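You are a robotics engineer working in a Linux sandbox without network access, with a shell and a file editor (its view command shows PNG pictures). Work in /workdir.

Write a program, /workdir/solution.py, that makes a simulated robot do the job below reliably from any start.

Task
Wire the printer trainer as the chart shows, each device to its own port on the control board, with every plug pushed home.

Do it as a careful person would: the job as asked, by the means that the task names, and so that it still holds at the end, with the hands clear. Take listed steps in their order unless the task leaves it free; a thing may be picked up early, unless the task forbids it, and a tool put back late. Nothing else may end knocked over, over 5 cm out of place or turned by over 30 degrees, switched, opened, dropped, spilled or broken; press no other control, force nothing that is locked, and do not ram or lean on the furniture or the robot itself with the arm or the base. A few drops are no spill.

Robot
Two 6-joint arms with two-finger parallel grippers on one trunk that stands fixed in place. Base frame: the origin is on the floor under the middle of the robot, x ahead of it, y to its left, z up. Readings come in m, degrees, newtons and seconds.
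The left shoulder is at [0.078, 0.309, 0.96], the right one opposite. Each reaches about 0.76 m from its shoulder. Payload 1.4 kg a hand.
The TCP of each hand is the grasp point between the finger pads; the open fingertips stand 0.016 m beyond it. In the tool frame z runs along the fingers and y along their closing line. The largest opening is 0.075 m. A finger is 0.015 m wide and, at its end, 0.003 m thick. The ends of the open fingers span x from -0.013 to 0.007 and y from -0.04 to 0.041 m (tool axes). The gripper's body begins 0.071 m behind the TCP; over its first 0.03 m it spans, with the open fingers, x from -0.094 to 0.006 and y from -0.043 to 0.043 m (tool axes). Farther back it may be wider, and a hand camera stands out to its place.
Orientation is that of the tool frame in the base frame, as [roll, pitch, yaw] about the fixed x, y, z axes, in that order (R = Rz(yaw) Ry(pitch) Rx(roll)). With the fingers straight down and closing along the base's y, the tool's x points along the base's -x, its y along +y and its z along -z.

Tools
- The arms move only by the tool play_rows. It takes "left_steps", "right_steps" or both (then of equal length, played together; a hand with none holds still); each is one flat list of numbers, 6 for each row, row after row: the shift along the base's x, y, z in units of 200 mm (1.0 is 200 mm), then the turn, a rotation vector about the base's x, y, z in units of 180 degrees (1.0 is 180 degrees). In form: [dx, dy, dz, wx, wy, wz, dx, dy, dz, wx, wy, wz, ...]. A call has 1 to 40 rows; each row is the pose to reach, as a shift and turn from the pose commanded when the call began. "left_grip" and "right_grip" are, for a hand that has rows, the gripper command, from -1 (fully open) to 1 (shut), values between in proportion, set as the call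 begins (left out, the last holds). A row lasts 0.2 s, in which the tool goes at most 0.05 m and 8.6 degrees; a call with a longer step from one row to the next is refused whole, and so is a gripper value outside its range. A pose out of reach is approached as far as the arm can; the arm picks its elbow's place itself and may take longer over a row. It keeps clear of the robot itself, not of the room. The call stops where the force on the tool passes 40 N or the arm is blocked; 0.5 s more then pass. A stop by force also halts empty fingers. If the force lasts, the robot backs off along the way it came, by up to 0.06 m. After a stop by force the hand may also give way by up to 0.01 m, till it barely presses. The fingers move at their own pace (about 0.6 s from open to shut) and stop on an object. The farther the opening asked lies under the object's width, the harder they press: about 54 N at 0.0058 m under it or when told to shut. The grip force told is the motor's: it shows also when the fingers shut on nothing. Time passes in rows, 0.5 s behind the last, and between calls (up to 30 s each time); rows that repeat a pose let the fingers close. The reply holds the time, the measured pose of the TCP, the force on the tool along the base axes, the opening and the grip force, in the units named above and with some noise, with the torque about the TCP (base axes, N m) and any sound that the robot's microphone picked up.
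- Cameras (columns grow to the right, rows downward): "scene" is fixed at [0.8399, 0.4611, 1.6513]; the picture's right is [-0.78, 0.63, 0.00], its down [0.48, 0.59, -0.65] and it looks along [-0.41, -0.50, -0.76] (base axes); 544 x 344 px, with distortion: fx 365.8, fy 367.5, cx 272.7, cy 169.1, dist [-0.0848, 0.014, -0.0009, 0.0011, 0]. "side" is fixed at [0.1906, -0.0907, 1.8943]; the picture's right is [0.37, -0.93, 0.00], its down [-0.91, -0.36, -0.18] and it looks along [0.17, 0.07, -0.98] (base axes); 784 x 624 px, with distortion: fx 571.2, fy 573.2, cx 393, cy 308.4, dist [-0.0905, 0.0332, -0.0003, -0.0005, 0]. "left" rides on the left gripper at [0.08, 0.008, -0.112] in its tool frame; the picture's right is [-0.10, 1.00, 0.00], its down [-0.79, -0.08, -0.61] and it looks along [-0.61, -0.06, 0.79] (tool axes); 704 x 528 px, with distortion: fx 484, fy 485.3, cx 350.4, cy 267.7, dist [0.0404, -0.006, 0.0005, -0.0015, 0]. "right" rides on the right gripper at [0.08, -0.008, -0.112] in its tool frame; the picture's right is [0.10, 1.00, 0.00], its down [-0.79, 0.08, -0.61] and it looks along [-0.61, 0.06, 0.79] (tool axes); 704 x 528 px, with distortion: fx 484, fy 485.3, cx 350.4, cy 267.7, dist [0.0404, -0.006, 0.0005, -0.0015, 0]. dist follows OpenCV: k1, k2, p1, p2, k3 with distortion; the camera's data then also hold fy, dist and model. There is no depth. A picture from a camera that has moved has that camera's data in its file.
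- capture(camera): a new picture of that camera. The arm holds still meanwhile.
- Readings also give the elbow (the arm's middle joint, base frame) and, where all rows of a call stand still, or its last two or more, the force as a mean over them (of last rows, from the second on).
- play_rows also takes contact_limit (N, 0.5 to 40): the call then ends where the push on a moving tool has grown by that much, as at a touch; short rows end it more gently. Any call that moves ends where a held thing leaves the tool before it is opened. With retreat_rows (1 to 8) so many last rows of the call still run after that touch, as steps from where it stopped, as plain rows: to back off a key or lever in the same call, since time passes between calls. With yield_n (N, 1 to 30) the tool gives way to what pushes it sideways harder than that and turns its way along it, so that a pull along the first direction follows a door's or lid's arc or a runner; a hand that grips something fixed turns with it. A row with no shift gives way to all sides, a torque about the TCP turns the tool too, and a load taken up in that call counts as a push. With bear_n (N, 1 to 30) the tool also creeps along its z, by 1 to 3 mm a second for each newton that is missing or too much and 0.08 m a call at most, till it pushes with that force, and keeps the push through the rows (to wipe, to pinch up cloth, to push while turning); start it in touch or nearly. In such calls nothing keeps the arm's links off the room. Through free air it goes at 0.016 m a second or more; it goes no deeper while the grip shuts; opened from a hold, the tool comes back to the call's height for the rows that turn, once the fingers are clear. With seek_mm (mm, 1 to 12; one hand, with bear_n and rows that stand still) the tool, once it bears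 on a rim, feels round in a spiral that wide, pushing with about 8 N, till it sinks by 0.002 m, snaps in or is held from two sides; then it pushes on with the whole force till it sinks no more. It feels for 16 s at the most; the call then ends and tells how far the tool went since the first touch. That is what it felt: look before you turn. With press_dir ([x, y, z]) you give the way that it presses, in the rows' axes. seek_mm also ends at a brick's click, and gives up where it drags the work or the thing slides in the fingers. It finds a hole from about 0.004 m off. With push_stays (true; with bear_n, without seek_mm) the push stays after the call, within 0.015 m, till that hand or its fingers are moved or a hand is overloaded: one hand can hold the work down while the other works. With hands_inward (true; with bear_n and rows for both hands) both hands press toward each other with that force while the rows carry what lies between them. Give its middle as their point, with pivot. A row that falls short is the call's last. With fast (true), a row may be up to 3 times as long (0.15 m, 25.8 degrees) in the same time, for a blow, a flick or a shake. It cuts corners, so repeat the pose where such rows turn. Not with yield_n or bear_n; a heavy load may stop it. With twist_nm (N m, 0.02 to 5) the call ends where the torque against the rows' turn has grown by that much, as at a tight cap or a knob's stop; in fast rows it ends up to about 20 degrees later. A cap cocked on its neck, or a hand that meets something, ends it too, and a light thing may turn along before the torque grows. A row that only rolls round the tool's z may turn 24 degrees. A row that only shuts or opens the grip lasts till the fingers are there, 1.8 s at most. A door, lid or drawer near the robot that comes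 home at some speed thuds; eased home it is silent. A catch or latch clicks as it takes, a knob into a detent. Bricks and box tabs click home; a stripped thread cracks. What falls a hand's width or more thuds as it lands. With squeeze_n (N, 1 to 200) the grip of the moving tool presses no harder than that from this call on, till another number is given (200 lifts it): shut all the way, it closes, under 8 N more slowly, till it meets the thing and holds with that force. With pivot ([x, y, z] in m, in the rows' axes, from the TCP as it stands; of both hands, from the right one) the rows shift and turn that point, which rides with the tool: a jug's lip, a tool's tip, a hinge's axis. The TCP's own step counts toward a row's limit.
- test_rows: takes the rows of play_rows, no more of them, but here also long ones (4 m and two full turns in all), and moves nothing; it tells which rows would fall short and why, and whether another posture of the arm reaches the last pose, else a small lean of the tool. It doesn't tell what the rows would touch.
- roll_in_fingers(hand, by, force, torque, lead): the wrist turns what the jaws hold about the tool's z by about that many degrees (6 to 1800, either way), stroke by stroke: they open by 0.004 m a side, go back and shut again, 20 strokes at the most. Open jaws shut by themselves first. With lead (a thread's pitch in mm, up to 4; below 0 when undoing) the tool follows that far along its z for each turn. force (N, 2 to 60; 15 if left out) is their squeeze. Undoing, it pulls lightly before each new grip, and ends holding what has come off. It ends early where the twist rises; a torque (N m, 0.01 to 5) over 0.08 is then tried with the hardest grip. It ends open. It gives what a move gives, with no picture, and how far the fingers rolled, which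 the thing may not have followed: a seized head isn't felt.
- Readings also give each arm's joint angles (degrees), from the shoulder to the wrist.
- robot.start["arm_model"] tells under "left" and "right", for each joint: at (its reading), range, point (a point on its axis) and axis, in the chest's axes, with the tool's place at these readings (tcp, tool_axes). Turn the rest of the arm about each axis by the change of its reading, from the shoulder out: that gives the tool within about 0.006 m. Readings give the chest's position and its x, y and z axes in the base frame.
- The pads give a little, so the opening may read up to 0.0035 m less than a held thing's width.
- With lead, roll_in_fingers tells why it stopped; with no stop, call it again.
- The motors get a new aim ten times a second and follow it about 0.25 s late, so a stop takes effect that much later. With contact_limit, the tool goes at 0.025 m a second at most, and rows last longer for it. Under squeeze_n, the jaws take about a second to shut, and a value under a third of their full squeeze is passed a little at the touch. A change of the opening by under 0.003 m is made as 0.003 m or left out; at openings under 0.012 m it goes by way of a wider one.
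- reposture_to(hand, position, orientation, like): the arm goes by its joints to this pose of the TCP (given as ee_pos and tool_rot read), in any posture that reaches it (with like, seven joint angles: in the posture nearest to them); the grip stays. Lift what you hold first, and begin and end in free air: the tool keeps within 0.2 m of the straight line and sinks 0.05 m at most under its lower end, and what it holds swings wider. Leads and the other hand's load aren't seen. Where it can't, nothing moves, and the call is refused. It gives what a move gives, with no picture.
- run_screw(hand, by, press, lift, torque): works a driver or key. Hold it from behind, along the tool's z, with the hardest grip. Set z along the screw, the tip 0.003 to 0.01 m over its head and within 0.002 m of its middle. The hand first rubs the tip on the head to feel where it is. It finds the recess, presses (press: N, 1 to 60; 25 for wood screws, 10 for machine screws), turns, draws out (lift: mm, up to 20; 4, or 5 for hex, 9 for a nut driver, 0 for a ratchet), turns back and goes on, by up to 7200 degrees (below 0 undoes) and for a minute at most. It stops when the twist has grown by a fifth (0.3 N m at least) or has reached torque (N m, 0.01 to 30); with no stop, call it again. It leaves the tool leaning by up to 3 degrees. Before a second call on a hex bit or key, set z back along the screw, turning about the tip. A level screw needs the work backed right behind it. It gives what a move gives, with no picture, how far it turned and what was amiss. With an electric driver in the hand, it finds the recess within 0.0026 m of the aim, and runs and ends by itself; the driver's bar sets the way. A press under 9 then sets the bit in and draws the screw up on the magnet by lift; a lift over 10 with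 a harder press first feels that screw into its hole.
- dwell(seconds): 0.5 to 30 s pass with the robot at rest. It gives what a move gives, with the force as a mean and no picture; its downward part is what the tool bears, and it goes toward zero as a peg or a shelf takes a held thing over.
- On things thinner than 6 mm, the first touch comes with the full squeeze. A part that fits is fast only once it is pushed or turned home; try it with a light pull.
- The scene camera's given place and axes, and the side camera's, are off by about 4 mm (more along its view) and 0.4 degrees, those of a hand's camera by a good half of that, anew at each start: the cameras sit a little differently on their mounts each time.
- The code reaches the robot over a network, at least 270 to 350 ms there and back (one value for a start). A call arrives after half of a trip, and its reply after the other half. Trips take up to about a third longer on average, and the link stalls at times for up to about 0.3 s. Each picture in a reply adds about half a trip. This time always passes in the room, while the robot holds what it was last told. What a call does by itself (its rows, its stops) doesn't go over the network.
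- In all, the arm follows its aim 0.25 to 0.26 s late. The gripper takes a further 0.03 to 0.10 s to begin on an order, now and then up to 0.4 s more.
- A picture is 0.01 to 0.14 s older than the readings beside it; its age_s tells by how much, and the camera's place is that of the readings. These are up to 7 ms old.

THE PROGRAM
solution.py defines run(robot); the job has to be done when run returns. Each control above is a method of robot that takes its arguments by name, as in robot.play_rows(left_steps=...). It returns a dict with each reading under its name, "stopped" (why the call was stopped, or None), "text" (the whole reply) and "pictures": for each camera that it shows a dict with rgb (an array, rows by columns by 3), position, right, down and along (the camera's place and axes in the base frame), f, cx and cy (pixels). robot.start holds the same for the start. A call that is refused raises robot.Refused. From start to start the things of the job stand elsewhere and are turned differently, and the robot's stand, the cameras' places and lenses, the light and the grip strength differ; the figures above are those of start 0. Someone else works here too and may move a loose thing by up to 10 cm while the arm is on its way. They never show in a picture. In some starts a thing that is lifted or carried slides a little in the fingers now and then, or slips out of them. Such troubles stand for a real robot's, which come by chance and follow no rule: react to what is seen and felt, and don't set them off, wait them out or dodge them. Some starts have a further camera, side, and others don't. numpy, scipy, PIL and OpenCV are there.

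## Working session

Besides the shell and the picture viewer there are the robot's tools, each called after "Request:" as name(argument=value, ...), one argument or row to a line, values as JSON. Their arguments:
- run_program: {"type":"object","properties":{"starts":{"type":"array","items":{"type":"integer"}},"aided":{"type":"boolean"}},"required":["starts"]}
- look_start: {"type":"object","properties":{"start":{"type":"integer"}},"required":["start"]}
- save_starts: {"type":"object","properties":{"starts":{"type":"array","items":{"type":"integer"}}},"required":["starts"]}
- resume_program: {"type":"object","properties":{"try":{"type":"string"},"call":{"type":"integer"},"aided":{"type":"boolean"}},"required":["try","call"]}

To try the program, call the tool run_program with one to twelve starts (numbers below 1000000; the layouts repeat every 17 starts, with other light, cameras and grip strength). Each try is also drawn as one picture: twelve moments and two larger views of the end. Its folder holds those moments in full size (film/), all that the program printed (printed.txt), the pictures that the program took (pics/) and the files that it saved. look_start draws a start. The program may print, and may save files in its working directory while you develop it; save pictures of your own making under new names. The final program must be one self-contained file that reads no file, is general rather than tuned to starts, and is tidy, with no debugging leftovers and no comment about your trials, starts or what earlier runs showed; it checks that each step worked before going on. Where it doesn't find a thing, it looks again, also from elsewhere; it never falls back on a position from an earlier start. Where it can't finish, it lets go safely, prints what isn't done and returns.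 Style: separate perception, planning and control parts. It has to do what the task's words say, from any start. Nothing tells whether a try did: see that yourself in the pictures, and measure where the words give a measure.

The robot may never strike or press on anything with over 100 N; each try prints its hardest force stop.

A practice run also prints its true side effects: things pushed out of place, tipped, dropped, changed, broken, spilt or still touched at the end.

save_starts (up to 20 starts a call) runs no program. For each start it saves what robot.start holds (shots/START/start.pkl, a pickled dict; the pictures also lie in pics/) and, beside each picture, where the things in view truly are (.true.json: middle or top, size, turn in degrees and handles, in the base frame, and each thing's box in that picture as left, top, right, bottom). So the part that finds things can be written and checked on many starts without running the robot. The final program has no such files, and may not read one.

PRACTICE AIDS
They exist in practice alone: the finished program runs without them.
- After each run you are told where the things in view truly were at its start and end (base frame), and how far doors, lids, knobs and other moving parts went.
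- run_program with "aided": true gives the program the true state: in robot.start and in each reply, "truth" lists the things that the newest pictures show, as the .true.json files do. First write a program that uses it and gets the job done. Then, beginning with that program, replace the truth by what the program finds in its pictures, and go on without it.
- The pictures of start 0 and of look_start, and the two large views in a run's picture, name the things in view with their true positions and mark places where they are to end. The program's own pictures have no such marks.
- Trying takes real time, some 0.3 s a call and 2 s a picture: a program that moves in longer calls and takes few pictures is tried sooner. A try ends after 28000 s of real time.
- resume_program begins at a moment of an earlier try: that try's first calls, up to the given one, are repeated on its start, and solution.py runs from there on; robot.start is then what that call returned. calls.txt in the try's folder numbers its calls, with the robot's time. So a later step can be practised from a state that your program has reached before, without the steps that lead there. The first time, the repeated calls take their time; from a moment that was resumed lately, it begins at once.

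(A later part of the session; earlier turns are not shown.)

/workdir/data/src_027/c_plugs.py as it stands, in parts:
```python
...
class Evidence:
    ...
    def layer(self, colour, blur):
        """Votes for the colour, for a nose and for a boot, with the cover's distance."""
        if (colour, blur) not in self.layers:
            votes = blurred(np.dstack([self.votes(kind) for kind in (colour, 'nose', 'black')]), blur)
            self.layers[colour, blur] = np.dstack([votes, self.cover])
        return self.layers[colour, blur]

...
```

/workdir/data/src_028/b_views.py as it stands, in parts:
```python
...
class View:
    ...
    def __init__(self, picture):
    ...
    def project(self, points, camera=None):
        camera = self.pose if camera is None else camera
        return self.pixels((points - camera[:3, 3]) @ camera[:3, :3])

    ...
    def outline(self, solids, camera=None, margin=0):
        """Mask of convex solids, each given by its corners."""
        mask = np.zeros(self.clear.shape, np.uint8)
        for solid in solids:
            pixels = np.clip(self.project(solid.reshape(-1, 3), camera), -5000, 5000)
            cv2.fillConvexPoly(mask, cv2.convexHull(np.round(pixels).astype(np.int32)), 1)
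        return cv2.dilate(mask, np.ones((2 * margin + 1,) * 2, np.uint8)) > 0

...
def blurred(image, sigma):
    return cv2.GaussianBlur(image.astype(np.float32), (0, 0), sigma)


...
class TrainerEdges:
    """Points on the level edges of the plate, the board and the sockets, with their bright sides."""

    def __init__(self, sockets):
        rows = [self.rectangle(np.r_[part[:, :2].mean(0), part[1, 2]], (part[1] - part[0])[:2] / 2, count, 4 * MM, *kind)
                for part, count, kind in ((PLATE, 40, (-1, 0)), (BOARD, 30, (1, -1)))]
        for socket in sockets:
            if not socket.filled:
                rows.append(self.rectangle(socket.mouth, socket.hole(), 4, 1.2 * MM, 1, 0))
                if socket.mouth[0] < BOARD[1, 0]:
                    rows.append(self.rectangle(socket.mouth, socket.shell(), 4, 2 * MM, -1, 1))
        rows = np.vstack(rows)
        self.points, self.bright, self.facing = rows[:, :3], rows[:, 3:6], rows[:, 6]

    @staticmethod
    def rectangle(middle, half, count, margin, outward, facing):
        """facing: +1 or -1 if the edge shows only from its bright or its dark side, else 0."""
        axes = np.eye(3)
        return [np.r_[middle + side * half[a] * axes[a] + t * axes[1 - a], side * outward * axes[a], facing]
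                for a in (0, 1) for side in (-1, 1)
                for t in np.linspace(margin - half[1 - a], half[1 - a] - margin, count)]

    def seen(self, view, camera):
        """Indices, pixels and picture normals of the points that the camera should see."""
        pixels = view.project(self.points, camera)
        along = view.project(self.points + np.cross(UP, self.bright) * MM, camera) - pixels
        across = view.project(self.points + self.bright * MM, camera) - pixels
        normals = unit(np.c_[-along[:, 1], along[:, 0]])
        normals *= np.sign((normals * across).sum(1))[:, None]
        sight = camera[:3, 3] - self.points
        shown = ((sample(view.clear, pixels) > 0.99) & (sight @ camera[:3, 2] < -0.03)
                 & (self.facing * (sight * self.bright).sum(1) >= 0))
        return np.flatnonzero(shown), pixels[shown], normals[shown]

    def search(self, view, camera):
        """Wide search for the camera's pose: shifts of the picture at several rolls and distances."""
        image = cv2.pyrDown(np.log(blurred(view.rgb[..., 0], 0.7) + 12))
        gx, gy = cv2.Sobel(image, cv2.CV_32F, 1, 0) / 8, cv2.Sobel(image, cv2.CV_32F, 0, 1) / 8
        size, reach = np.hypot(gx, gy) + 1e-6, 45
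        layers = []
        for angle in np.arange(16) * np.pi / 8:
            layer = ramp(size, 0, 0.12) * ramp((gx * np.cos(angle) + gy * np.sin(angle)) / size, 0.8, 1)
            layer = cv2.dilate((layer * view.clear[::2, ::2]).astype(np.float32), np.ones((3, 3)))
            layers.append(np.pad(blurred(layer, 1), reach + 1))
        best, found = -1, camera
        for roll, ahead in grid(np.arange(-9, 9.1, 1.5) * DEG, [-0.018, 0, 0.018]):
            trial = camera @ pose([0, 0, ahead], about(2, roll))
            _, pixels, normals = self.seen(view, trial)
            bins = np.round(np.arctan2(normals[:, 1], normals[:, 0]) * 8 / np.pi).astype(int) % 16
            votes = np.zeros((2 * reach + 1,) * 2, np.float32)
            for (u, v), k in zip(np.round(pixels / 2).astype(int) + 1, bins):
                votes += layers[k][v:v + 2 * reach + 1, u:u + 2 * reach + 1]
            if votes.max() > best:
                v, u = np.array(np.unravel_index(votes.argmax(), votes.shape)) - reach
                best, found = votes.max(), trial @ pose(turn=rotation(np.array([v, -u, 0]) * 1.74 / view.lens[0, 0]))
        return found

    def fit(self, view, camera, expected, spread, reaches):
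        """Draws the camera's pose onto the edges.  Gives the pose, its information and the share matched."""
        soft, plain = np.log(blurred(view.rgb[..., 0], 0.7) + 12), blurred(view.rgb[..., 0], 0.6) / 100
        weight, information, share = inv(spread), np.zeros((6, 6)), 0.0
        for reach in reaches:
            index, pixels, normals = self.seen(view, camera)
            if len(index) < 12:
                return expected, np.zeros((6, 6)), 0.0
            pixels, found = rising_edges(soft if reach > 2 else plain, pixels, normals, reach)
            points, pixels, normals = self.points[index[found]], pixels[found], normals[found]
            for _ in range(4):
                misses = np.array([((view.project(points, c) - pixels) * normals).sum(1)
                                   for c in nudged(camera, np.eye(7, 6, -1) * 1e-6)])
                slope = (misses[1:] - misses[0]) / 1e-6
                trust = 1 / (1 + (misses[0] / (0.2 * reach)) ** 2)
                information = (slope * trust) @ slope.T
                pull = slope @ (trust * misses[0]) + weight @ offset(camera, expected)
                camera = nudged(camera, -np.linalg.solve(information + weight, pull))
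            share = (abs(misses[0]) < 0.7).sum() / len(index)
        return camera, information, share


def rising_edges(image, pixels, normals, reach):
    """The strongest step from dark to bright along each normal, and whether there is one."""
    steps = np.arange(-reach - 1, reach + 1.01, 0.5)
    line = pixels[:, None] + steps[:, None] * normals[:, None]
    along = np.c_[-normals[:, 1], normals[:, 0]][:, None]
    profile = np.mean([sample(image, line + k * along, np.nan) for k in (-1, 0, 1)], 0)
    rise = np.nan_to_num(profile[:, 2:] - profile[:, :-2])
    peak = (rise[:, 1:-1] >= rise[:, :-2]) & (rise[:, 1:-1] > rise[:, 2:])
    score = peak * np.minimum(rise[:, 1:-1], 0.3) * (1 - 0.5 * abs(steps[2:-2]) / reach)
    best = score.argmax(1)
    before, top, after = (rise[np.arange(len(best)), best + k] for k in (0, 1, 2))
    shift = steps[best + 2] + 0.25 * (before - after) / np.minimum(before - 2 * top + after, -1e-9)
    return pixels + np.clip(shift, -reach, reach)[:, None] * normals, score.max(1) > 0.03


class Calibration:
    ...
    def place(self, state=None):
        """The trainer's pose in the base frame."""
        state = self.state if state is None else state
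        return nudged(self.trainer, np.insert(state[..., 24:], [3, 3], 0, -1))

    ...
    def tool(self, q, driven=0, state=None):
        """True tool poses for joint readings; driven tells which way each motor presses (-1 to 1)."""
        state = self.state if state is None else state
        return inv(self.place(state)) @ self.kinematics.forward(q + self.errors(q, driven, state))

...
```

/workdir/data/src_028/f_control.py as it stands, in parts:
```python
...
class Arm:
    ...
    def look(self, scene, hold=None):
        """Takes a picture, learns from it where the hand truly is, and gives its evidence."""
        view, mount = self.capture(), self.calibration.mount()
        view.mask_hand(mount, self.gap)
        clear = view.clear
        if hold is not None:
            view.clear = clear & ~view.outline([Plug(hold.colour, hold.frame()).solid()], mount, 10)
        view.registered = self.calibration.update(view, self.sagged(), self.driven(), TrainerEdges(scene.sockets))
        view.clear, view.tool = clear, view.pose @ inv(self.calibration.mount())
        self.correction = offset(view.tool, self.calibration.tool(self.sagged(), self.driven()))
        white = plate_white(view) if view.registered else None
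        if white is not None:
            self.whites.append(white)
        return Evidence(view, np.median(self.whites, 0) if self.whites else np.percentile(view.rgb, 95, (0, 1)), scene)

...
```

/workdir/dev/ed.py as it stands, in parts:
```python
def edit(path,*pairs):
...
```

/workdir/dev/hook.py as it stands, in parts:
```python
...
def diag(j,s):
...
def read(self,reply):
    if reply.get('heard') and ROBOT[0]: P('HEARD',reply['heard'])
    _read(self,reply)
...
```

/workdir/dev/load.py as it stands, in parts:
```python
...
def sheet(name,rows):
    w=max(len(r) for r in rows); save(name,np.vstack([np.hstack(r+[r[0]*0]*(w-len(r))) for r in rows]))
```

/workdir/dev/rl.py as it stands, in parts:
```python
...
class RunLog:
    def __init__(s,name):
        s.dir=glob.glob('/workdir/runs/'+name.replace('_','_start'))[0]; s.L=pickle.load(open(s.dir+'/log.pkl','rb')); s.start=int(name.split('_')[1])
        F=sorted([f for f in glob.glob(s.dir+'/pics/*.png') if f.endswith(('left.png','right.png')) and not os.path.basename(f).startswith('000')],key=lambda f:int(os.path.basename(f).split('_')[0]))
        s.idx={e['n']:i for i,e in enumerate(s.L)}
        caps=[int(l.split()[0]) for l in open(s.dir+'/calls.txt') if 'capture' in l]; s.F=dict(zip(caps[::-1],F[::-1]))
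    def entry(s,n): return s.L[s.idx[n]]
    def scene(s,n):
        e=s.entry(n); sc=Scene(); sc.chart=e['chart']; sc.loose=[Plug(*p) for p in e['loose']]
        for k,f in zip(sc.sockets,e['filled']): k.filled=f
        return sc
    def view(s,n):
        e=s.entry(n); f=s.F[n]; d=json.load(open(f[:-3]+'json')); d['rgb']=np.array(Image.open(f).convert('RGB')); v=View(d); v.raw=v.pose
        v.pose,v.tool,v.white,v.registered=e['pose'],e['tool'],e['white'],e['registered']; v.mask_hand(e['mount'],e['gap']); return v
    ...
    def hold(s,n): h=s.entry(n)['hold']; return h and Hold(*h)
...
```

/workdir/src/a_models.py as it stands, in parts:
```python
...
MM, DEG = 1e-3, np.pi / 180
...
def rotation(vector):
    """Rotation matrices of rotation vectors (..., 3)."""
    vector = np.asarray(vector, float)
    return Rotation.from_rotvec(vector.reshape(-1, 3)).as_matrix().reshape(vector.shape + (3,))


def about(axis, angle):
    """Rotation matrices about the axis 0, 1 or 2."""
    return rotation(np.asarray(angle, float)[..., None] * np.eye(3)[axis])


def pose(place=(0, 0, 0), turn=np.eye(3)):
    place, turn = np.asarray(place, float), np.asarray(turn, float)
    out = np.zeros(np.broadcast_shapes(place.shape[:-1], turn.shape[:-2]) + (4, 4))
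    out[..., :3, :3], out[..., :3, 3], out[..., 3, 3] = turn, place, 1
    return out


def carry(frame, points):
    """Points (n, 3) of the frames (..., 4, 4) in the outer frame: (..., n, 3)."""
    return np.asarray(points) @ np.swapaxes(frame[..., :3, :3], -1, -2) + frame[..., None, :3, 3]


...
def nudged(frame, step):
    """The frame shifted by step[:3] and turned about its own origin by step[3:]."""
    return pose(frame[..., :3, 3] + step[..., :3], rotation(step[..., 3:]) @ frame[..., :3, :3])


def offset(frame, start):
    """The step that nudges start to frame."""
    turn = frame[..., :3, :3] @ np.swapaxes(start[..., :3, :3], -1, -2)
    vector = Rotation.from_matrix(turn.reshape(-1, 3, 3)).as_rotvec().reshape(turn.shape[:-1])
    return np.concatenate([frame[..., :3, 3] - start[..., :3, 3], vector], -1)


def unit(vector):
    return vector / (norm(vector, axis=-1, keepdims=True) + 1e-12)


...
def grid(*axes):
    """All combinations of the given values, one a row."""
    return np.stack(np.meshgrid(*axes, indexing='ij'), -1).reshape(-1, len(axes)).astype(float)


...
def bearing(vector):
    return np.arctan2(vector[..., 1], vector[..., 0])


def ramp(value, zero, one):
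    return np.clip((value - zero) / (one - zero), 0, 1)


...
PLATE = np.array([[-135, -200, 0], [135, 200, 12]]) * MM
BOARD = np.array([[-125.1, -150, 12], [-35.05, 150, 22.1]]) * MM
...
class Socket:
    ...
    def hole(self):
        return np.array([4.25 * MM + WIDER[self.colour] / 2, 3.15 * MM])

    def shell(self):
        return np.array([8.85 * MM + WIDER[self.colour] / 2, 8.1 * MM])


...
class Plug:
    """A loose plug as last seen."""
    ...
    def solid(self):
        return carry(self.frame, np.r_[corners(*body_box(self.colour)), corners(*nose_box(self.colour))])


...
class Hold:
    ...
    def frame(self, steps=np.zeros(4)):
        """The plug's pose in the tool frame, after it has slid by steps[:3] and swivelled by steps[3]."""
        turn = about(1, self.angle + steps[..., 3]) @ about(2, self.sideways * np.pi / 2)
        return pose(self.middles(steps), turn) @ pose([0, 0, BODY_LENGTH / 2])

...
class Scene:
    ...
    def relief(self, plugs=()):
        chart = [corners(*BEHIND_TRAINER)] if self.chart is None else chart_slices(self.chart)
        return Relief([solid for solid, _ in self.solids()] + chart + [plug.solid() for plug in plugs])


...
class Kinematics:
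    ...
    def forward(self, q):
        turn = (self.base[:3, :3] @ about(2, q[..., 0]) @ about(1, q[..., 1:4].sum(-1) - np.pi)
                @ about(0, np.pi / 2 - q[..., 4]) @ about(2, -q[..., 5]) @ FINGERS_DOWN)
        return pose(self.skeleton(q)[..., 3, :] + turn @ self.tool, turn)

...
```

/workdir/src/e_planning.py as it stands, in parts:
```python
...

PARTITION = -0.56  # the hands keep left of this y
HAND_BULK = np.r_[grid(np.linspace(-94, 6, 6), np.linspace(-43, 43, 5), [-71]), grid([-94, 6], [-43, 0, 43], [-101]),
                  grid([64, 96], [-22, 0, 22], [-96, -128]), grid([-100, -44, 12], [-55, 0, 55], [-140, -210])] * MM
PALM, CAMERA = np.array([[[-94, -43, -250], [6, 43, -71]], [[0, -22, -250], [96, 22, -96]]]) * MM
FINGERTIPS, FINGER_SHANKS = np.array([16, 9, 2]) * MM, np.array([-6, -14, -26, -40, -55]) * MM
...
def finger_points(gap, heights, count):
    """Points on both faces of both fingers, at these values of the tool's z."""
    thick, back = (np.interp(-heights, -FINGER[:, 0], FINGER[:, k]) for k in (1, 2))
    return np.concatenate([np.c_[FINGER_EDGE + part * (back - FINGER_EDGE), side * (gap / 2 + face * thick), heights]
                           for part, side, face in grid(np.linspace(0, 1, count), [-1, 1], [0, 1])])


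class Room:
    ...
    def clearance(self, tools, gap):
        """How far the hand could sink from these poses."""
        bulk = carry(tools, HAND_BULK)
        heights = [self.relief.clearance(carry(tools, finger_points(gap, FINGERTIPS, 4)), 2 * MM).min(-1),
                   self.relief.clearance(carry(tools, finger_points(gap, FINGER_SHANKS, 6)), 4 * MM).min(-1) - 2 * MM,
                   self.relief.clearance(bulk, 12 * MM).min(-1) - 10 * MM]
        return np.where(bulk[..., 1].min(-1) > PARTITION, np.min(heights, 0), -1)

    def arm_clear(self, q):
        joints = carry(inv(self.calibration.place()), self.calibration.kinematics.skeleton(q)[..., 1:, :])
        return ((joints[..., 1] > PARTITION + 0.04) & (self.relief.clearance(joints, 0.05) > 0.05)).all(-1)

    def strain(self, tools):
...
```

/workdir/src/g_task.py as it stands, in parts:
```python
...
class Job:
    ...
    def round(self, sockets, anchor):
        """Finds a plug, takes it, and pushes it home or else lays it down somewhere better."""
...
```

View /workdir/pics/m1.png

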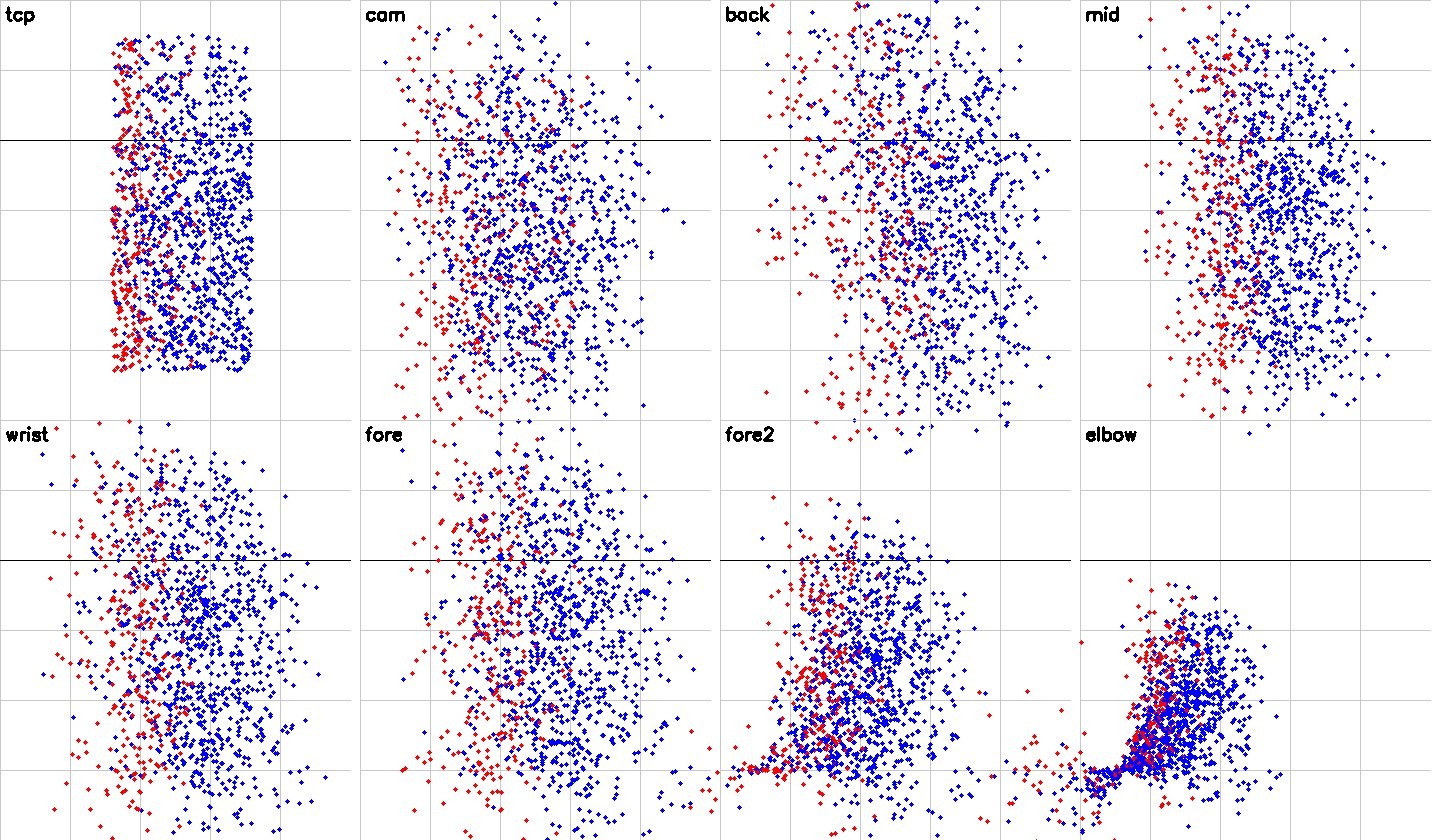

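```bash
cd /workdir; cat > dev/t_body2.py <<'E'
exec(open('/workdir/dev/load.py').read())
import re,collections
from scipy.optimize import minimize
D=sum([pickle.load(open(f,'rb')) for f in glob.glob('runs/030_start*/body.pkl')],[])
D=[d for d in D if 'body' in d[4] or 'every row' in d[4]]
y=np.array([('body' in d[4]) for d in D])
T=np.array([d[2] for d in D]); S=np.array([d[3] for d in D])
def sd(p,X,Z):
    a=p[...,0]-X; b=p[...,2]-Z
    return np.hypot(np.maximum(a,0),np.maximum(b,0))+np.minimum(np.maximum(a,b),0)
pts=np.r_[HAND_BULK,finger_points(.075,np.r_[FINGERTIPS,FINGER_SHANKS],2)]
W=carry(T,pts)
for X in np.arange(.1,.22,.02):
  row=[]
  for Z in np.arange(.80,1.0,.02):
    d=sd(W,X,Z).min(1); o=np.argsort(d); err=np.cumsum(~y[o])+y.sum()-np.cumsum(y[o]); row.append('%3d/%3.0f'%(err.min(),d[o][err.argmin()]*1e3))
  print('%.2f'%X,*row)
rng=np.random.default_rng(0); best=None
def model(v):
    c=v[2:].reshape(-1,4); return (sd(carry(T,c[:,:3]),v[0],v[1])-c[:,3]).min(1)
def loss(v): return np.logaddexp(0,np.where(y,1,-1)*model(v)/.003).sum()
for k in range(8):
    v=np.r_[.16,rng.uniform(.85,.96),np.c_[np.array([[0,0,0],[.08,0,-.11],[-.07,0,-.09],[-.04,0,-.18]])+rng.normal(0,.02,(4,3)),[.04]*4].ravel()]
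    r=minimize(loss,v,method='BFGS'); print(round(r.fun),((model(r.x)<0)!=y).sum(),r.x[:2]*1e3,(r.x[2:].reshape(-1,4)*1e3).round().tolist())
E
python3 dev/t_body2.py
```

```text
0.10  70/ 71  67/ 63  90/ 58 119/ 53 135/ 43 150/ 33 165/ 31 187/ 27 197/ 26 208/ 26
0.12  75/ 54  63/ 47  72/ 42 104/ 35 129/ 23 147/ 15 159/  9 172/ 13 190/ -2 202/  6
0.14  94/ 43  69/ 29  53/ 22  79/ 17 111/  3 130/  1 149/ -7 160/-12 172/ -7 190/-22
0.16 129/ 32  93/ 13  63/  5  56/ -1  84/ -6 111/-17 130/-19 149/-27 160/-32 172/-27
0.18 159/ 18 135/ -3  95/ -7  62/-14  56/-21  84/-26 111/-37 130/-39 149/-47 160/-52
0.20 192/  8 163/ -9 135/-23  95/-27  62/-34  56/-41  84/-46 111/-57 130/-59 149/-67
283 69 [129.41 860.49] [[-4.0, 10.0, -20.0, 67.0], [104.0, -10.0, -135.0, 27.0], [-37.0, -6.0, -88.0, 100.0], [286.0, -282.0, 176.0, -364.0]]
285 75 [127.26 857.6 ] [[-8.0, 5.0, -25.0, 76.0], [104.0, -9.0, -136.0, 29.0], [-38.0, -4.0, -90.0, 103.0], [-156.0, 1083.0, 561.0, -830.0]]
264 66 [134.67 870.5 ] [[-2.0, 5.0, -16.0, 55.0], [102.0, -11.0, -139.0, 21.0], [24.0, 78.0, -36.0, 5.0], [-38.0, -8.0, -94.0, 92.0]]
283 71 [129.49 860.53] [[-4.0, 10.0, -20.0, 66.0], [-1.0, -59.0, -289.0, 142.0], [-37.0, -6.0, -87.0, 100.0], [103.0, -10.0, -135.0, 27.0]]
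283 69 [129.38 860.56] [[-4.0, 10.0, -20.0, 66.0], [-23.0, 15.0, -320.0, 142.0], [-37.0, -6.0, -88.0, 100.0], [104.0, -10.0, -135.0, 27.0]]
265 70 [137.7  870.38] [[32.0, 88.0, 59.0, -33.0], [100.0, -10.0, -137.0, 21.0], [-6.0, 0.0, -27.0, 59.0], [-39.0, -6.0, -94.0, 90.0]]
270 68 [132.5  865.95] [[-3.0, 11.0, -21.0, 62.0], [101.0, -9.0, -139.0, 25.0], [-42.0, -2.0, -98.0, 96.0], [-15.0, -47.0, -57.0, 52.0]]
282 69 [128.11 861.28] [[-4.0, 10.0, -20.0, 67.0], [106.0, -10.0, -136.0, 26.0], [-37.0, -6.0, -89.0, 101.0], [-135.0, -58.0, 3.0, -26.0]]
```

```bash
cd /workdir; cat > dev/t_body2.py <<'E'
exec(open('/workdir/dev/load.py').read())
def sd(p,X,Z):
    a=p[...,0]-X; b=p[...,2]-Z
    return np.hypot(np.maximum(a,0),np.maximum(b,0))+np.minimum(np.maximum(a,b),0)
pts=np.r_[HAND_BULK,finger_points(.075,np.r_[FINGERTIPS,FINGER_SHANKS],2)]
for f in sorted(glob.glob('runs/030_start*/body.pkl')):
  for hand in ('right','left'):
    D=[d for d in pickle.load(open(f,'rb')) if ('body' in d[4] or 'every row' in d[4]) and d[0]==hand]
    y=np.array([('body' in d[4]) for d in D]); T=np.array([d[2] for d in D]); W=carry(T,pts); res=[]
    for X in np.arange(.06,.22,.01):
      for Z in np.arange(.70,1.0,.01):
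        d=sd(W,X,Z).min(1); o=np.argsort(d); err=np.cumsum(~y[o])+y.sum()-np.cumsum(y[o]); res.append((err.min(),X,Z,d[o][err.argmin()]))
    print(f,hand,y.sum(),len(y),[np.round(r,3).tolist() for r in sorted(res)[:3]])
D=sum([pickle.load(open(f,'rb')) for f in glob.glob('runs/030_start*/body.pkl')],[])
D=[d for d in D if 'body' in d[4] or 'every row' in d[4]]
y=np.array([('body' in d[4]) for d in D]); T=np.array([d[2] for d in D]); W=carry(T,pts); d=sd(W,.14,.84); k=d.argmin(1); d=d.min(1)
for i in np.flatnonzero((y&(d>.03))|(~y&(d<.012))): print(y[i],D[i][0],round(d[i]*1e3),(W[i,k[i]]*1e3).round(),(pts[k[i]]*1e3).round(),(D[i][1]/DEG).round(),D[i][4][29:40],D[i][4][80:115])
E
python3 dev/t_body2.py
```

```text
runs/030_start0/body.pkl right 38 170 [[6.0, 0.13, 0.83, 0.036], [6.0, 0.14, 0.83, 0.028], [6.0, 0.14, 0.84, 0.022]]
runs/030_start0/body.pkl left 43 166 [[4.0, 0.12, 0.82, 0.043], [4.0, 0.13, 0.82, 0.033], [4.0, 0.13, 0.83, 0.033]]
runs/030_start1/body.pkl right 46 158 [[7.0, 0.09, 0.82, 0.073], [7.0, 0.12, 0.83, 0.042], [7.0, 0.16, 0.85, 0.003]]
runs/030_start1/body.pkl left 24 106 [[5.0, 0.06, 0.83, 0.103], [5.0, 0.06, 0.84, 0.097], [5.0, 0.06, 0.85, 0.096]]
runs/030_start2/body.pkl right 40 168 [[7.0, 0.14, 0.83, 0.022], [7.0, 0.15, 0.84, 0.009], [7.0, 0.16, 0.84, 0.001]]
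runs/030_start2/body.pkl left 39 168 [[7.0, 0.15, 0.85, 0.011], [7.0, 0.16, 0.86, 0.001], [7.0, 0.17, 0.87, -0.009]]
runs/030_start3/body.pkl right 50 167 [[3.0, 0.16, 0.85, 0.005], [3.0, 0.17, 0.86, -0.005], [3.0, 0.18, 0.87, -0.015]]
runs/030_start3/body.pkl left 28 170 [[1.0, 0.15, 0.85, 0.011], [1.0, 0.16, 0.85, 0.002], [1.0, 0.17, 0.86, -0.008]]
True right 48 [ 187. -268.  851.] [  6. -44.  -6.] [ 14. -33. 157.  38.  79.  15.] row 4 (row  short by 0.042 m and 4.0 degrees; n
False right 10 [ 148. -178.  846.] [  12.   55. -140.] [ 50.  14. 164. -34.  94. -35.]  
True right 38 [ 178. -266.  845.] [ 6. 42.  9.] [  2. -16. 148.  46.  90. -14.] row 4 (row  short by 0.045 m and 2.0 degrees; n
True right 32 [ 126. -323.  872.] [-9. 40. 16.] [ 41. -19. 151.  65. 113. -37.] row 4 (row  short by 0.038 m and 11.0 degrees; 
True right 36 [ 141. -263.  876.] [ 6. 40. 16.] [ -1. -41. 150.  66.  63. -90.] row 4 (row  short by 0.025 m and 11.0 degrees; 
True right 76 [ 142. -297.  916.] [ 6. 38. 16.] [ -6. -32. 138.  73.  77. -66.] row 4 (row  short by 0.004 m and 1.0 degrees; n
True right 39 [ 134. -237.  879.] [-9. 40. 16.] [ 84. -27. 149.  62. 112. -46.] row 4 (row  short by 0.008 m and 5.0 degrees; n
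True left 33 [142. 218. 873.] [-9. 38. 16.] [ 14. -26. 154.  61. 113. -86.] ow 4 (row 4 hort by 0.014 m and 8.0 degrees; no
True left 33 [139. 314. 873.] [-9. 38. 16.] [ 22. -24. 146.  63.  95. -46.] ow 4 (row 4 hort by 0.012 m and 4.0 degrees; no
True left 51 [130. 309. 891.] [ 6. 38. 16.] [ 12. -38. 145.  70.  80. -73.] ow 4 (row 4 hort by 0.028 m and 11.0 degrees; n
True left 66 [126. 290. 906.] [-9. 38. 16.] [ 44. -33. 145.  76. 104. -58.] ow 4 (row 4 hort by 0.023 m and 14.0 degrees; n
True left 54 [150. 273. 893.] [-9. 40. 16.] [ 16. -36. 146.  67. 111. -30.] ow 4 (row 4 hort by 0.016 m and 4.0 degrees; no
True left 85 [172. 278. 919.] [-35.  46. -14.] [  39.  -48.  155.   63.  115. -113.] ow 4 (row 4 hort by 0.029 m and 25.0 degrees; n
False right 11 [ 139. -297.  851.] [ 96.   0. -96.] [ 19. -28. 166.   8.  80. -15.]  
True right 48 [ 185. -343.  855.] [  6. -42.   9.] [ -3. -30. 152.  43.  98.  28.] row 4 (row  short by 0.031 m and 7.0 degrees; n
True right 70 [ 158. -305.  908.] [-9. 38. 16.] [ 42. -16. 140.  76. 100. -98.] row 4 (row  short by 0.005 m and 6.0 degrees; n
True right 68 [ 147. -331.  908.] [  6. -40.  16.] [  0. -36. 141.  71. 112.  79.] row 4 (row  short by 0.004 m and 3.0 degrees; n
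True right 41 [ 133. -239.  881.] [ 6. 38. 16.] [  6. -38. 149.  66.  59. -85.] row 4 (row  short by 0.022 m and 15.0 degrees; 
True right 39 [171.  50. 863.] [-94.  43. -71.] [ 69.  41.  90.  58. 114. -68.] row 4 (row  short by 0.004 m and 1.0 degrees; n
True left 32 [155. 288. 869.] [-15.  42.   9.] [ 72. -53. 163.  71. 113. -89.] ow 3, 4 (ro ; short by 0.014 m and 14.0 degrees
True left 40 [177. 241. 855.] [  6. -40.  16.] [ -8. -32. 151.  50.  89.  -3.] ow 3, 4 (ro ; short by 0.009 m and 1.0 degrees;
True left 77 [203. 216. 885.] [  6. -40.  16.] [-16. -23. 140.  53.  89.  -3.] ow 4 (row 4 hort by 0.015 m and 2.0 degrees; no
False left 11 [120. 258. 851.] [ 96.  22. -96.] [ -5.   6. 156.  12.  91. -24.]  
True left 70 [188. 252. 891.] [  6. -51. -26.] [-17. -45. 157.  37.  83.  24.] ow 4 (row 4 hort by 0.004 m and 1.0 degrees; no
True left 31 [163.  72. 862.] [-77. -61. -55.] [-51.  24. 123.  33. 114.  99.] ow 4 (row 4 hort by 0.006 m and 2.0 degrees; no
True right 49 [ 173. -195.  876.] [  6.  51. -26.] [ 39. -31. 155.  33. 101. -14.] row 4 (row  short by 0.018 m and 6.0 degrees; n
True right 67 [ 165. -274.  902.] [ 6. 40. 16.] [-22. -59. 150.  63.  71. -35.] row 4 (row  short by 0.028 m and 7.0 degrees; n
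True left 44 [149. 226. 883.] [  6. -40.  16.] [-39. -64. 155.  58.  80.   8.] ow 3, 4 (ro ; short by 0.008 m and 2.0 degrees;
False right 7 [147. 153. 827.] [-100.   55. -140.] [ 74.  75.  47.  62. 120. -82.]  
True right 49 [ 157. -302.  886.] [ 6. 40. 16.] [-28. -73. 155.  66.  67. -66.] row 3, 4 (r y; short by 0.003 m and 1.0 degrees
True right 30 [169. -37. 848.] [-77.  61. -55.] [ 60.  28. 114.  48. 103. -51.] row 4 (row  short by 0.004 m and 1.0 degrees; n
True right 80 [ 117. -274.  920.] [ 96. -22. -96.] [  3. -27. 152.  33.  75.  11.] row 4 (row  short by 0.05 m and 6.0 degrees; no
False right 11 [151. -61. 762.] [ 6. 40. 16.] [ 44.  39. 117.  47.  73.  34.]  
True left 38 [171.  96. 862.] [-77. -61. -55.] [-62.  18. 125.  41.  67.  80.] ow 4 (row 4 hort by 0.006 m and 2.0 degrees; no
True left 30 [ 168. -141.  851.] [-77. -61. -55.] [-72.  47.  77.  43.  79.  62.] ow 4 (row 4 hort by 0.013 m and 2.0 degrees; no
True left 32 [160. 266. 864.] [ 6. 40. 16.] [ -21.  -60.  157.   63.   72. -100.] ow 4 (row 4 hort by 0.048 m and 22.0 degrees; n
```

```bash
cd /workdir; cat dev/ed.py; cat > dev/t_body2.py <<'E'
exec(open('/workdir/dev/load.py').read())
D=sum([pickle.load(open(f,'rb')) for f in glob.glob('runs/030_start*/body.pkl')],[])
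D=[d for d in D if 'body' in d[4] or 'every row' in d[4]]
y=np.array([('body' in d[4]) for d in D]); T=np.array([d[2] for d in D]); S=np.array([d[3] for d in D])
W=carry(T,np.r_[HAND_BULK,finger_points(.045,FINGERTIPS,2)])
d=norm(np.maximum(W[...,::2]-[.14,.845],0),axis=-1).min(1); s=norm(W-S[:,:1],axis=-1).min(1); ok=T[:,0,3]>.21
for m in (.03,.035,.04,.045):
  for r in (0,.06,.08,.1,.12): print(m,r,'missed',(ok&y&(d>m)&(s>r)).sum(),'needless',(ok&~y&~((d>m)&(s>r))).sum(),end=' | ')
  print()
E
python3 dev/t_body2.py; python3 - <<'E'
import pickle
s=pickle.load(open('/workdir/shots/0/start.pkl','rb')); print(s['arm_model']['right']['point'][:2])
E
```

```text
def edit(path,*pairs):
    path='/workdir/'+path; s=open(path).read()
    for a,b in zip(pairs[::2],pairs[1::2]):
        if isinstance(a,tuple):
            i=s.index(a[0]); j=s.index(a[1],i+1) if a[1] else len(s); s=s[:i]+b+s[j:]
        else:
            assert s.count(a)==1,(path,s.count(a),a); s=s.replace(a,b)
    open(path,'w').write(s)
0.03 0 missed 18 needless 29 | 0.03 0.06 missed 13 needless 33 | 0.03 0.08 missed 13 needless 45 | 0.03 0.1 missed 13 needless 74 | 0.03 0.12 missed 12 needless 119 | 
0.035 0 missed 14 needless 38 | 0.035 0.06 missed 9 needless 42 | 0.035 0.08 missed 9 needless 52 | 0.035 0.1 missed 9 needless 80 | 0.035 0.12 missed 9 needless 124 | 
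0.04 0 missed 11 needless 52 | 0.04 0.06 missed 6 needless 56 | 0.04 0.08 missed 6 needless 66 | 0.04 0.1 missed 6 needless 94 | 0.04 0.12 missed 6 needless 136 | 
0.045 0 missed 6 needless 65 | 0.045 0.06 missed 1 needless 69 | 0.045 0.08 missed 1 needless 78 | 0.045 0.1 missed 1 needless 105 | 0.045 0.12 missed 1 needless 145 | 
[[0.06, -0.3, -0.0409], [0.0751, -0.3131, 0.0]]
```

```bash
cd /workdir; cp -r src data/src_029; python3 - <<'E'
exec(open('dev/ed.py').read())
edit('src/e_planning.py',"""        joints = carry(inv(self.calibration.place()), self.calibration.kinematics.skeleton(q)[..., 1:, :])
        return ((joints[..., 1] > PARTITION + 0.04) & (self.relief.clearance(joints, 0.05) > 0.05)).all(-1)
""","""        \"\"\"Whether the arm's links are clear of the room, and its hand of the robot's stand and shoulder.\"\"\"
        kinematics = self.calibration.kinematics
        skeleton = kinematics.skeleton(q)
        hand = carry(kinematics.forward(q), np.r_[HAND_BULK, finger_points(45 * MM, FINGERTIPS[:1], 2)])
        joints = carry(inv(self.calibration.place()), skeleton[..., 1:, :])
        return (((joints[..., 1] > PARTITION + 0.04) & (self.relief.clearance(joints, 0.05) > 0.05)).all(-1)
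                & (norm(np.maximum(hand[..., ::2] - STAND, 0), axis=-1).min(-1) > 0.045)
                & (norm(hand - skeleton[..., :1, :], axis=-1).min(-1) > 0.06))
""","""PARTITION = -0.56  # the hands keep left of this y
""","""PARTITION = -0.56  # the hands keep left of this y
STAND = np.array([0.14, 0.845])  # the robot's own stand reaches to this x and z of the base frame
""")
E
cat > dev/t_reg.py <<'E'
exec(open('/workdir/dev/rl.py').read().split("if __name__")[0])
def overlay(v,E,cam,k=1):
    im=(255*np.clip(v.rgb/v.white*.8,0,1)**.75).astype(np.uint8)[:420].copy()
    idx,px,nr=E.seen(v,cam)
    for p in px: cv2.circle(im,tuple((p*16).astype(int).tolist()),24,(255,0,255),-1,cv2.LINE_AA,4)
    return im
def prep(R,n):
    v=R.view(n); e=R.entry(n); h=R.hold(n)
    if h is not None: v.clear=v.clear&~v.outline([Plug(h.colour,h.frame()).solid()],e['mount'],10)
    return v,TrainerEdges(R.scene(n).sockets)
E
cat > dev/t25.py <<'E'
exec(open('/workdir/dev/t_reg.py').read())
R=RunLog('029_11'); ims=[]
for n in (76,90,114,134):
    v,E=prep(R,n); ims.append(overlay(v,E,v.pose))
sheet('pics/m1.png',[ims[:2],ims[2:]])
E
python3 dev/t25.py
```

```text
(no output)
```

View /workdir/pics/m1.png

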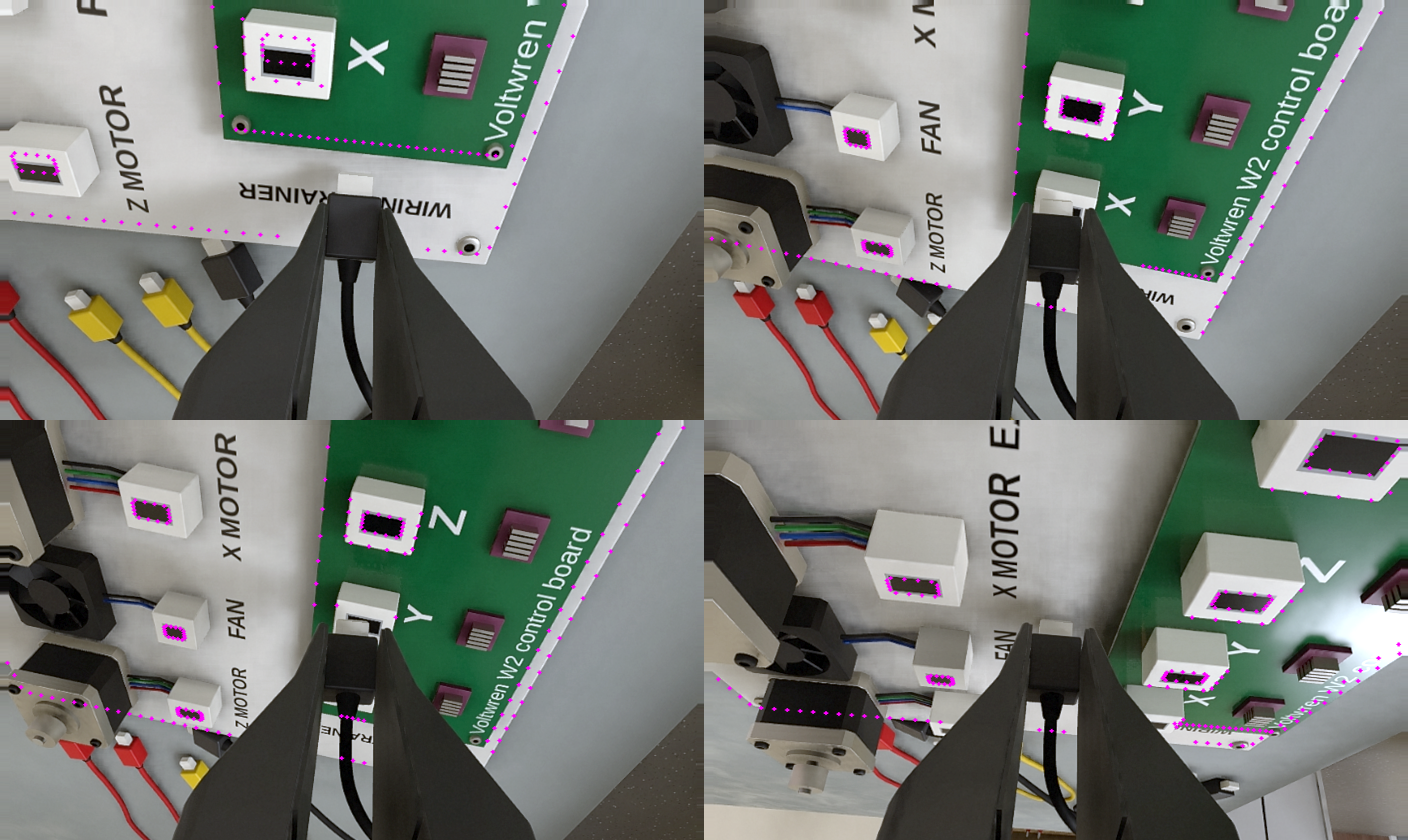

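```bash
cd /workdir; cat > dev/t25.py <<'E'
exec(open('/workdir/dev/t_reg.py').read())
R=RunLog('029_11'); ims=[]
for n,box in ((76,(225,0,135,105)),(76,(400,10,135,105)),(114,(320,40,135,105)),(134,(140,80,135,105)),(134,(470,100,135,105)),(90,(430,70,135,105))):
    v,E=prep(R,n); x,y,w,h=box; im=cv2.resize(v.rgb[y:y+h,x:x+w],None,fx=3.5,fy=3.5,interpolation=cv2.INTER_CUBIC); idx,px,nr=E.seen(v,v.pose)
    if n!=76:
      for p in (px-[x,y]+.5)*3.5-.5: cv2.circle(im,tuple((p*16).astype(int).tolist()),24,(255,0,255),-1,cv2.LINE_AA,4)
    ims.append(im)
sheet('pics/m1.png',[ims[:3],ims[3:]])
E
python3 dev/t25.py
```

```text
(no output)
```

View /workdir/pics/m1.png

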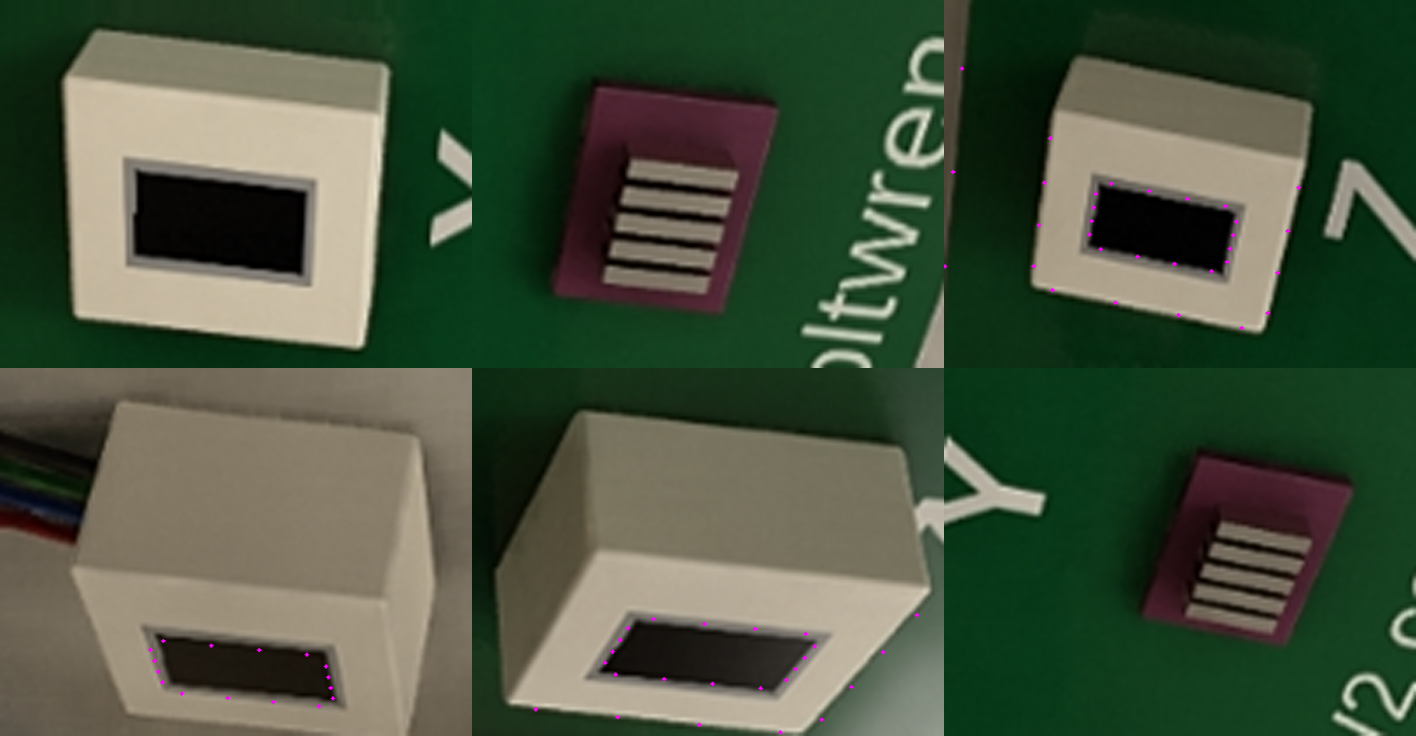

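```bash
cd /workdir; python3 - <<'E'
exec(open('dev/ed.py').read())
edit('src/b_views.py',
("""    def search(self, view, camera):""","""    def fit(self, view"""),
'''    def search(self, view, camera):
        """Wide search for the camera's pose: shifts of the picture at several rolls and distances."""
        reach = 45
        layers = np.pad(edge_layers(view), [[0], [reach + 1], [reach + 1]])
        best, found = -1, camera
        for roll, ahead in grid(np.arange(-9, 9.1, 1.5) * DEG, [-0.018, 0, 0.018]):
            trial = camera @ pose([0, 0, ahead], about(2, roll))
            _, pixels, normals = self.seen(view, trial)
            votes = np.zeros((2 * reach + 1,) * 2, np.float32)
            for (u, v), k in zip(np.round(pixels / 2).astype(int) + 1, layer_of(normals)):
                votes += layers[k, v:v + 2 * reach + 1, u:u + 2 * reach + 1]
            if votes.max() > best:
                v, u = np.array(np.unravel_index(votes.argmax(), votes.shape)) - reach
                best, found = votes.max(), trial @ pose(turn=rotation(np.array([v, -u, 0]) * 1.74 / view.lens[0, 0]))
        return found

    def scatter(self, view, camera, spread):
        """Near search for the camera's pose: the best of many that are drawn round it, and then round the best."""
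        index, pixels, normals = self.seen(view, camera)
        slope = np.array([view.project(self.points[index], c) - pixels for c in nudged(camera, np.eye(6) * 1e-6)]) / 1e-6
        layers, root = edge_layers(view), np.linalg.cholesky(spread).T
        random, steps = np.random.default_rng(0), np.zeros((30, 6))
        for width in (1, 0.35, 0.15):
            steps = np.r_[steps, np.repeat(steps, 100, 0) + width * random.standard_normal((3000, 6))]
            u, v = np.clip((pixels + np.tensordot(steps @ root, slope, 1)) / 2 + 0.5, 0, np.array(layers.shape[:0:-1]) - 1).astype(int).T
            scores = layers[layer_of(normals)[:, None], v, u].sum(0) - 0.5 * (steps ** 2).sum(1)
            steps = steps[np.argsort(-scores)[:30]]
        return nudged(camera, steps[0] @ root)

''',
'''def rising_edges(''','''def edge_layers(view):
    """How clearly the picture steps from dark to bright, at half size, for sixteen directions."""
    image = cv2.pyrDown(np.log(blurred(view.rgb[..., 0], 0.7) + 12))
    gx, gy = cv2.Sobel(image, cv2.CV_32F, 1, 0) / 8, cv2.Sobel(image, cv2.CV_32F, 0, 1) / 8
    size = np.hypot(gx, gy) + 1e-6
    strength = ramp(size, 0, 0.12) * view.clear[::2, ::2]
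    layers = [strength * ramp((gx * np.cos(angle) + gy * np.sin(angle)) / size, 0.8, 1) for angle in np.arange(16) * np.pi / 8]
    return np.array([blurred(cv2.dilate(layer.astype(np.float32), np.ones((3, 3))), 1) for layer in layers])


def layer_of(normals):
    return np.round(bearing(normals) * 8 / np.pi).astype(int) % 16


def rising_edges(''',
("""        rows = [self.rectangle(np.r_[part""","""        self.points, self.bright"""),
'''        rows = [self.rectangle(np.r_[part[:, :2].mean(0), part[1, 2]], (part[1] - part[0])[:2] / 2, count, 4 * MM, *kind)
                for part, count, kind in ((PLATE, 40, (-1, 0)), (BOARD, 30, (1, -1)))]
        for socket in sockets:
            if not socket.filled:
                rows.append(self.rectangle(socket.mouth, socket.hole(), 4, 1.2 * MM, 1, 0))
            if socket.mouth[0] < BOARD[1, 0]:
                rows.append(self.rectangle(socket.mouth, socket.shell(), 4, 2 * MM, -1, 1))
                rows.append(self.rectangle(np.r_[socket.mouth[:2], BOARD[1, 2]], socket.shell(), 4, 2 * MM, -1, -1))
        rows = np.vstack(rows)
        self.relief = scene.relief()
''',
"""    def __init__(self, sockets):
        rows = [self.rect""","""    def __init__(self, scene):
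        rows = [self.rect""",
"""        for socket in sockets:
            if not socket.filled:
                rows.append(self.rectangle(socket.mouth, socket.hole""","""        for socket in scene.sockets:
            if not socket.filled:
                rows.append(self.rectangle(socket.mouth, socket.hole""",
"""                 & (self.facing * (sight * self.bright).sum(1) >= 0))
""","""                 & (self.facing * (sight * self.bright).sum(1) >= 0))
        line = self.points[:, None] + unit(sight)[:, None] * np.arange(15, 70, 4)[:, None] * MM
        shown &= self.relief.clearance(line).min(1) > 0
""")
edit('src/f_control.py',"TrainerEdges(scene.sockets)","TrainerEdges(scene)")
edit('dev/t_reg.py',"TrainerEdges(R.scene(n).sockets)","TrainerEdges(R.scene(n))")
E
cat > dev/t26.py <<'E'
exec(open('/workdir/dev/t_reg.py').read())
from multiprocessing import Pool
cv2.setNumThreads(1)
def job(name):
    R=RunLog(name); out=[]
    caps=[int(l.split()[0]) for l in open(R.dir+'/calls.txt') if 'capture' in l]
    for e in R.L[10:]:
        n=e['n']
        if n not in R.F: continue
        try: v,E=prep(R,n)
        except Exception as x: print(name,n,x); continue
        if v.rgb.shape[1]!=704: continue
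        S=np.diag([3.5*MM]*3+[.5*DEG]*3)**2; t=time.process_time()
        c0,i0,s0=E.fit(v,v.pose,v.pose,S,(3,2,2))
        c,i,s=E.fit(v,E.scatter(v,v.pose,S),v.pose,S,(5,3,2,2)); cnt=len(E.seen(v,c)[0])
        out.append(dict(name=name,n=n,reg=e['registered'],z=v.tool[2,3],s0=s0,s=s,cnt=cnt,cam=c,info=i,step=offset(c@inv(e['mount']),v.tool),t=time.process_time()-t,stack=e['stack']))
    return out
if __name__=='__main__':
    O=sum(Pool(6).map(job,['029_%d'%i for i in (0,1,2,3,4,5,6,8,9,10,11,12)]),[]); pickle.dump(O,open('data/reg.pkl','wb'))
    for reg in (True,False):
      for lo,hi in ((0,.1),(.1,1)):
        o=[x for x in O if x['reg']==reg and lo<x['z']<hi]
        print(reg,lo,len(o),'share old',np.percentile([x['s0'] for x in o],[10,50,90]),'new',np.percentile([x['s'] for x in o],[10,50,90]),'step',np.percentile([norm(x['step'][:3])*1e3 for x in o],[10,50,90,98]),'cnt',np.percentile([x['cnt'] for x in o],[10,50,90]),'t',np.mean([x['t'] for x in o]))
E
nproc; ls runs/029_start2/pics | head -12; grep -c capture runs/029_start2/calls.txt; ls runs/029_start2/pics/*.png | wc -l; grep -m3 capture runs/029_start2/calls.txt
```

```text
2
000_left.json
000_left.png
000_right.json
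000_right.png
000_scene.json
000_scene.png
000_side.json
000_side.png
005_right.json
005_right.png
007_right.json
007_right.png
91
95
4 6.9 s capture
6 11.8 s capture
8 18.7 s capture
```

```bash
cd /workdir; sed -i "s/if f.endswith(('left.png','right.png')) and not/if not/" dev/rl.py; sed -i 's/Pool(6)/Pool(2)/' dev/t26.py; time python3 dev/t26.py
```

```text
True 0 345 share old [0.7  0.87 1.  ] new [0.7  0.88 1.  ] step [0.11 0.34 1.38 3.39] cnt [ 23.  77. 179.] t 0.07375036288115938
True 0.1 363 share old [0.87 0.95 0.99] new [0.87 0.95 0.99] step [0.24 0.62 1.32 1.94] cnt [ 88.2 181.  316.6] t 0.11096949240495872
False 0 71 share old [0.   0.   0.42] new [0.   0.65 1.  ] step [0.   1.24 3.81 4.71] cnt [  0.  17. 116.] t 0.0397814763380281
False 0.1 4 share old [0.11 0.17 0.19] new [0.91 0.91 0.93] step [4.02 4.59 4.87 4.93] cnt [168.1 251.  284.2] t 0.11872455249999803
real	0m58.906s
user	1m54.860s
sys	0m1.764s
```

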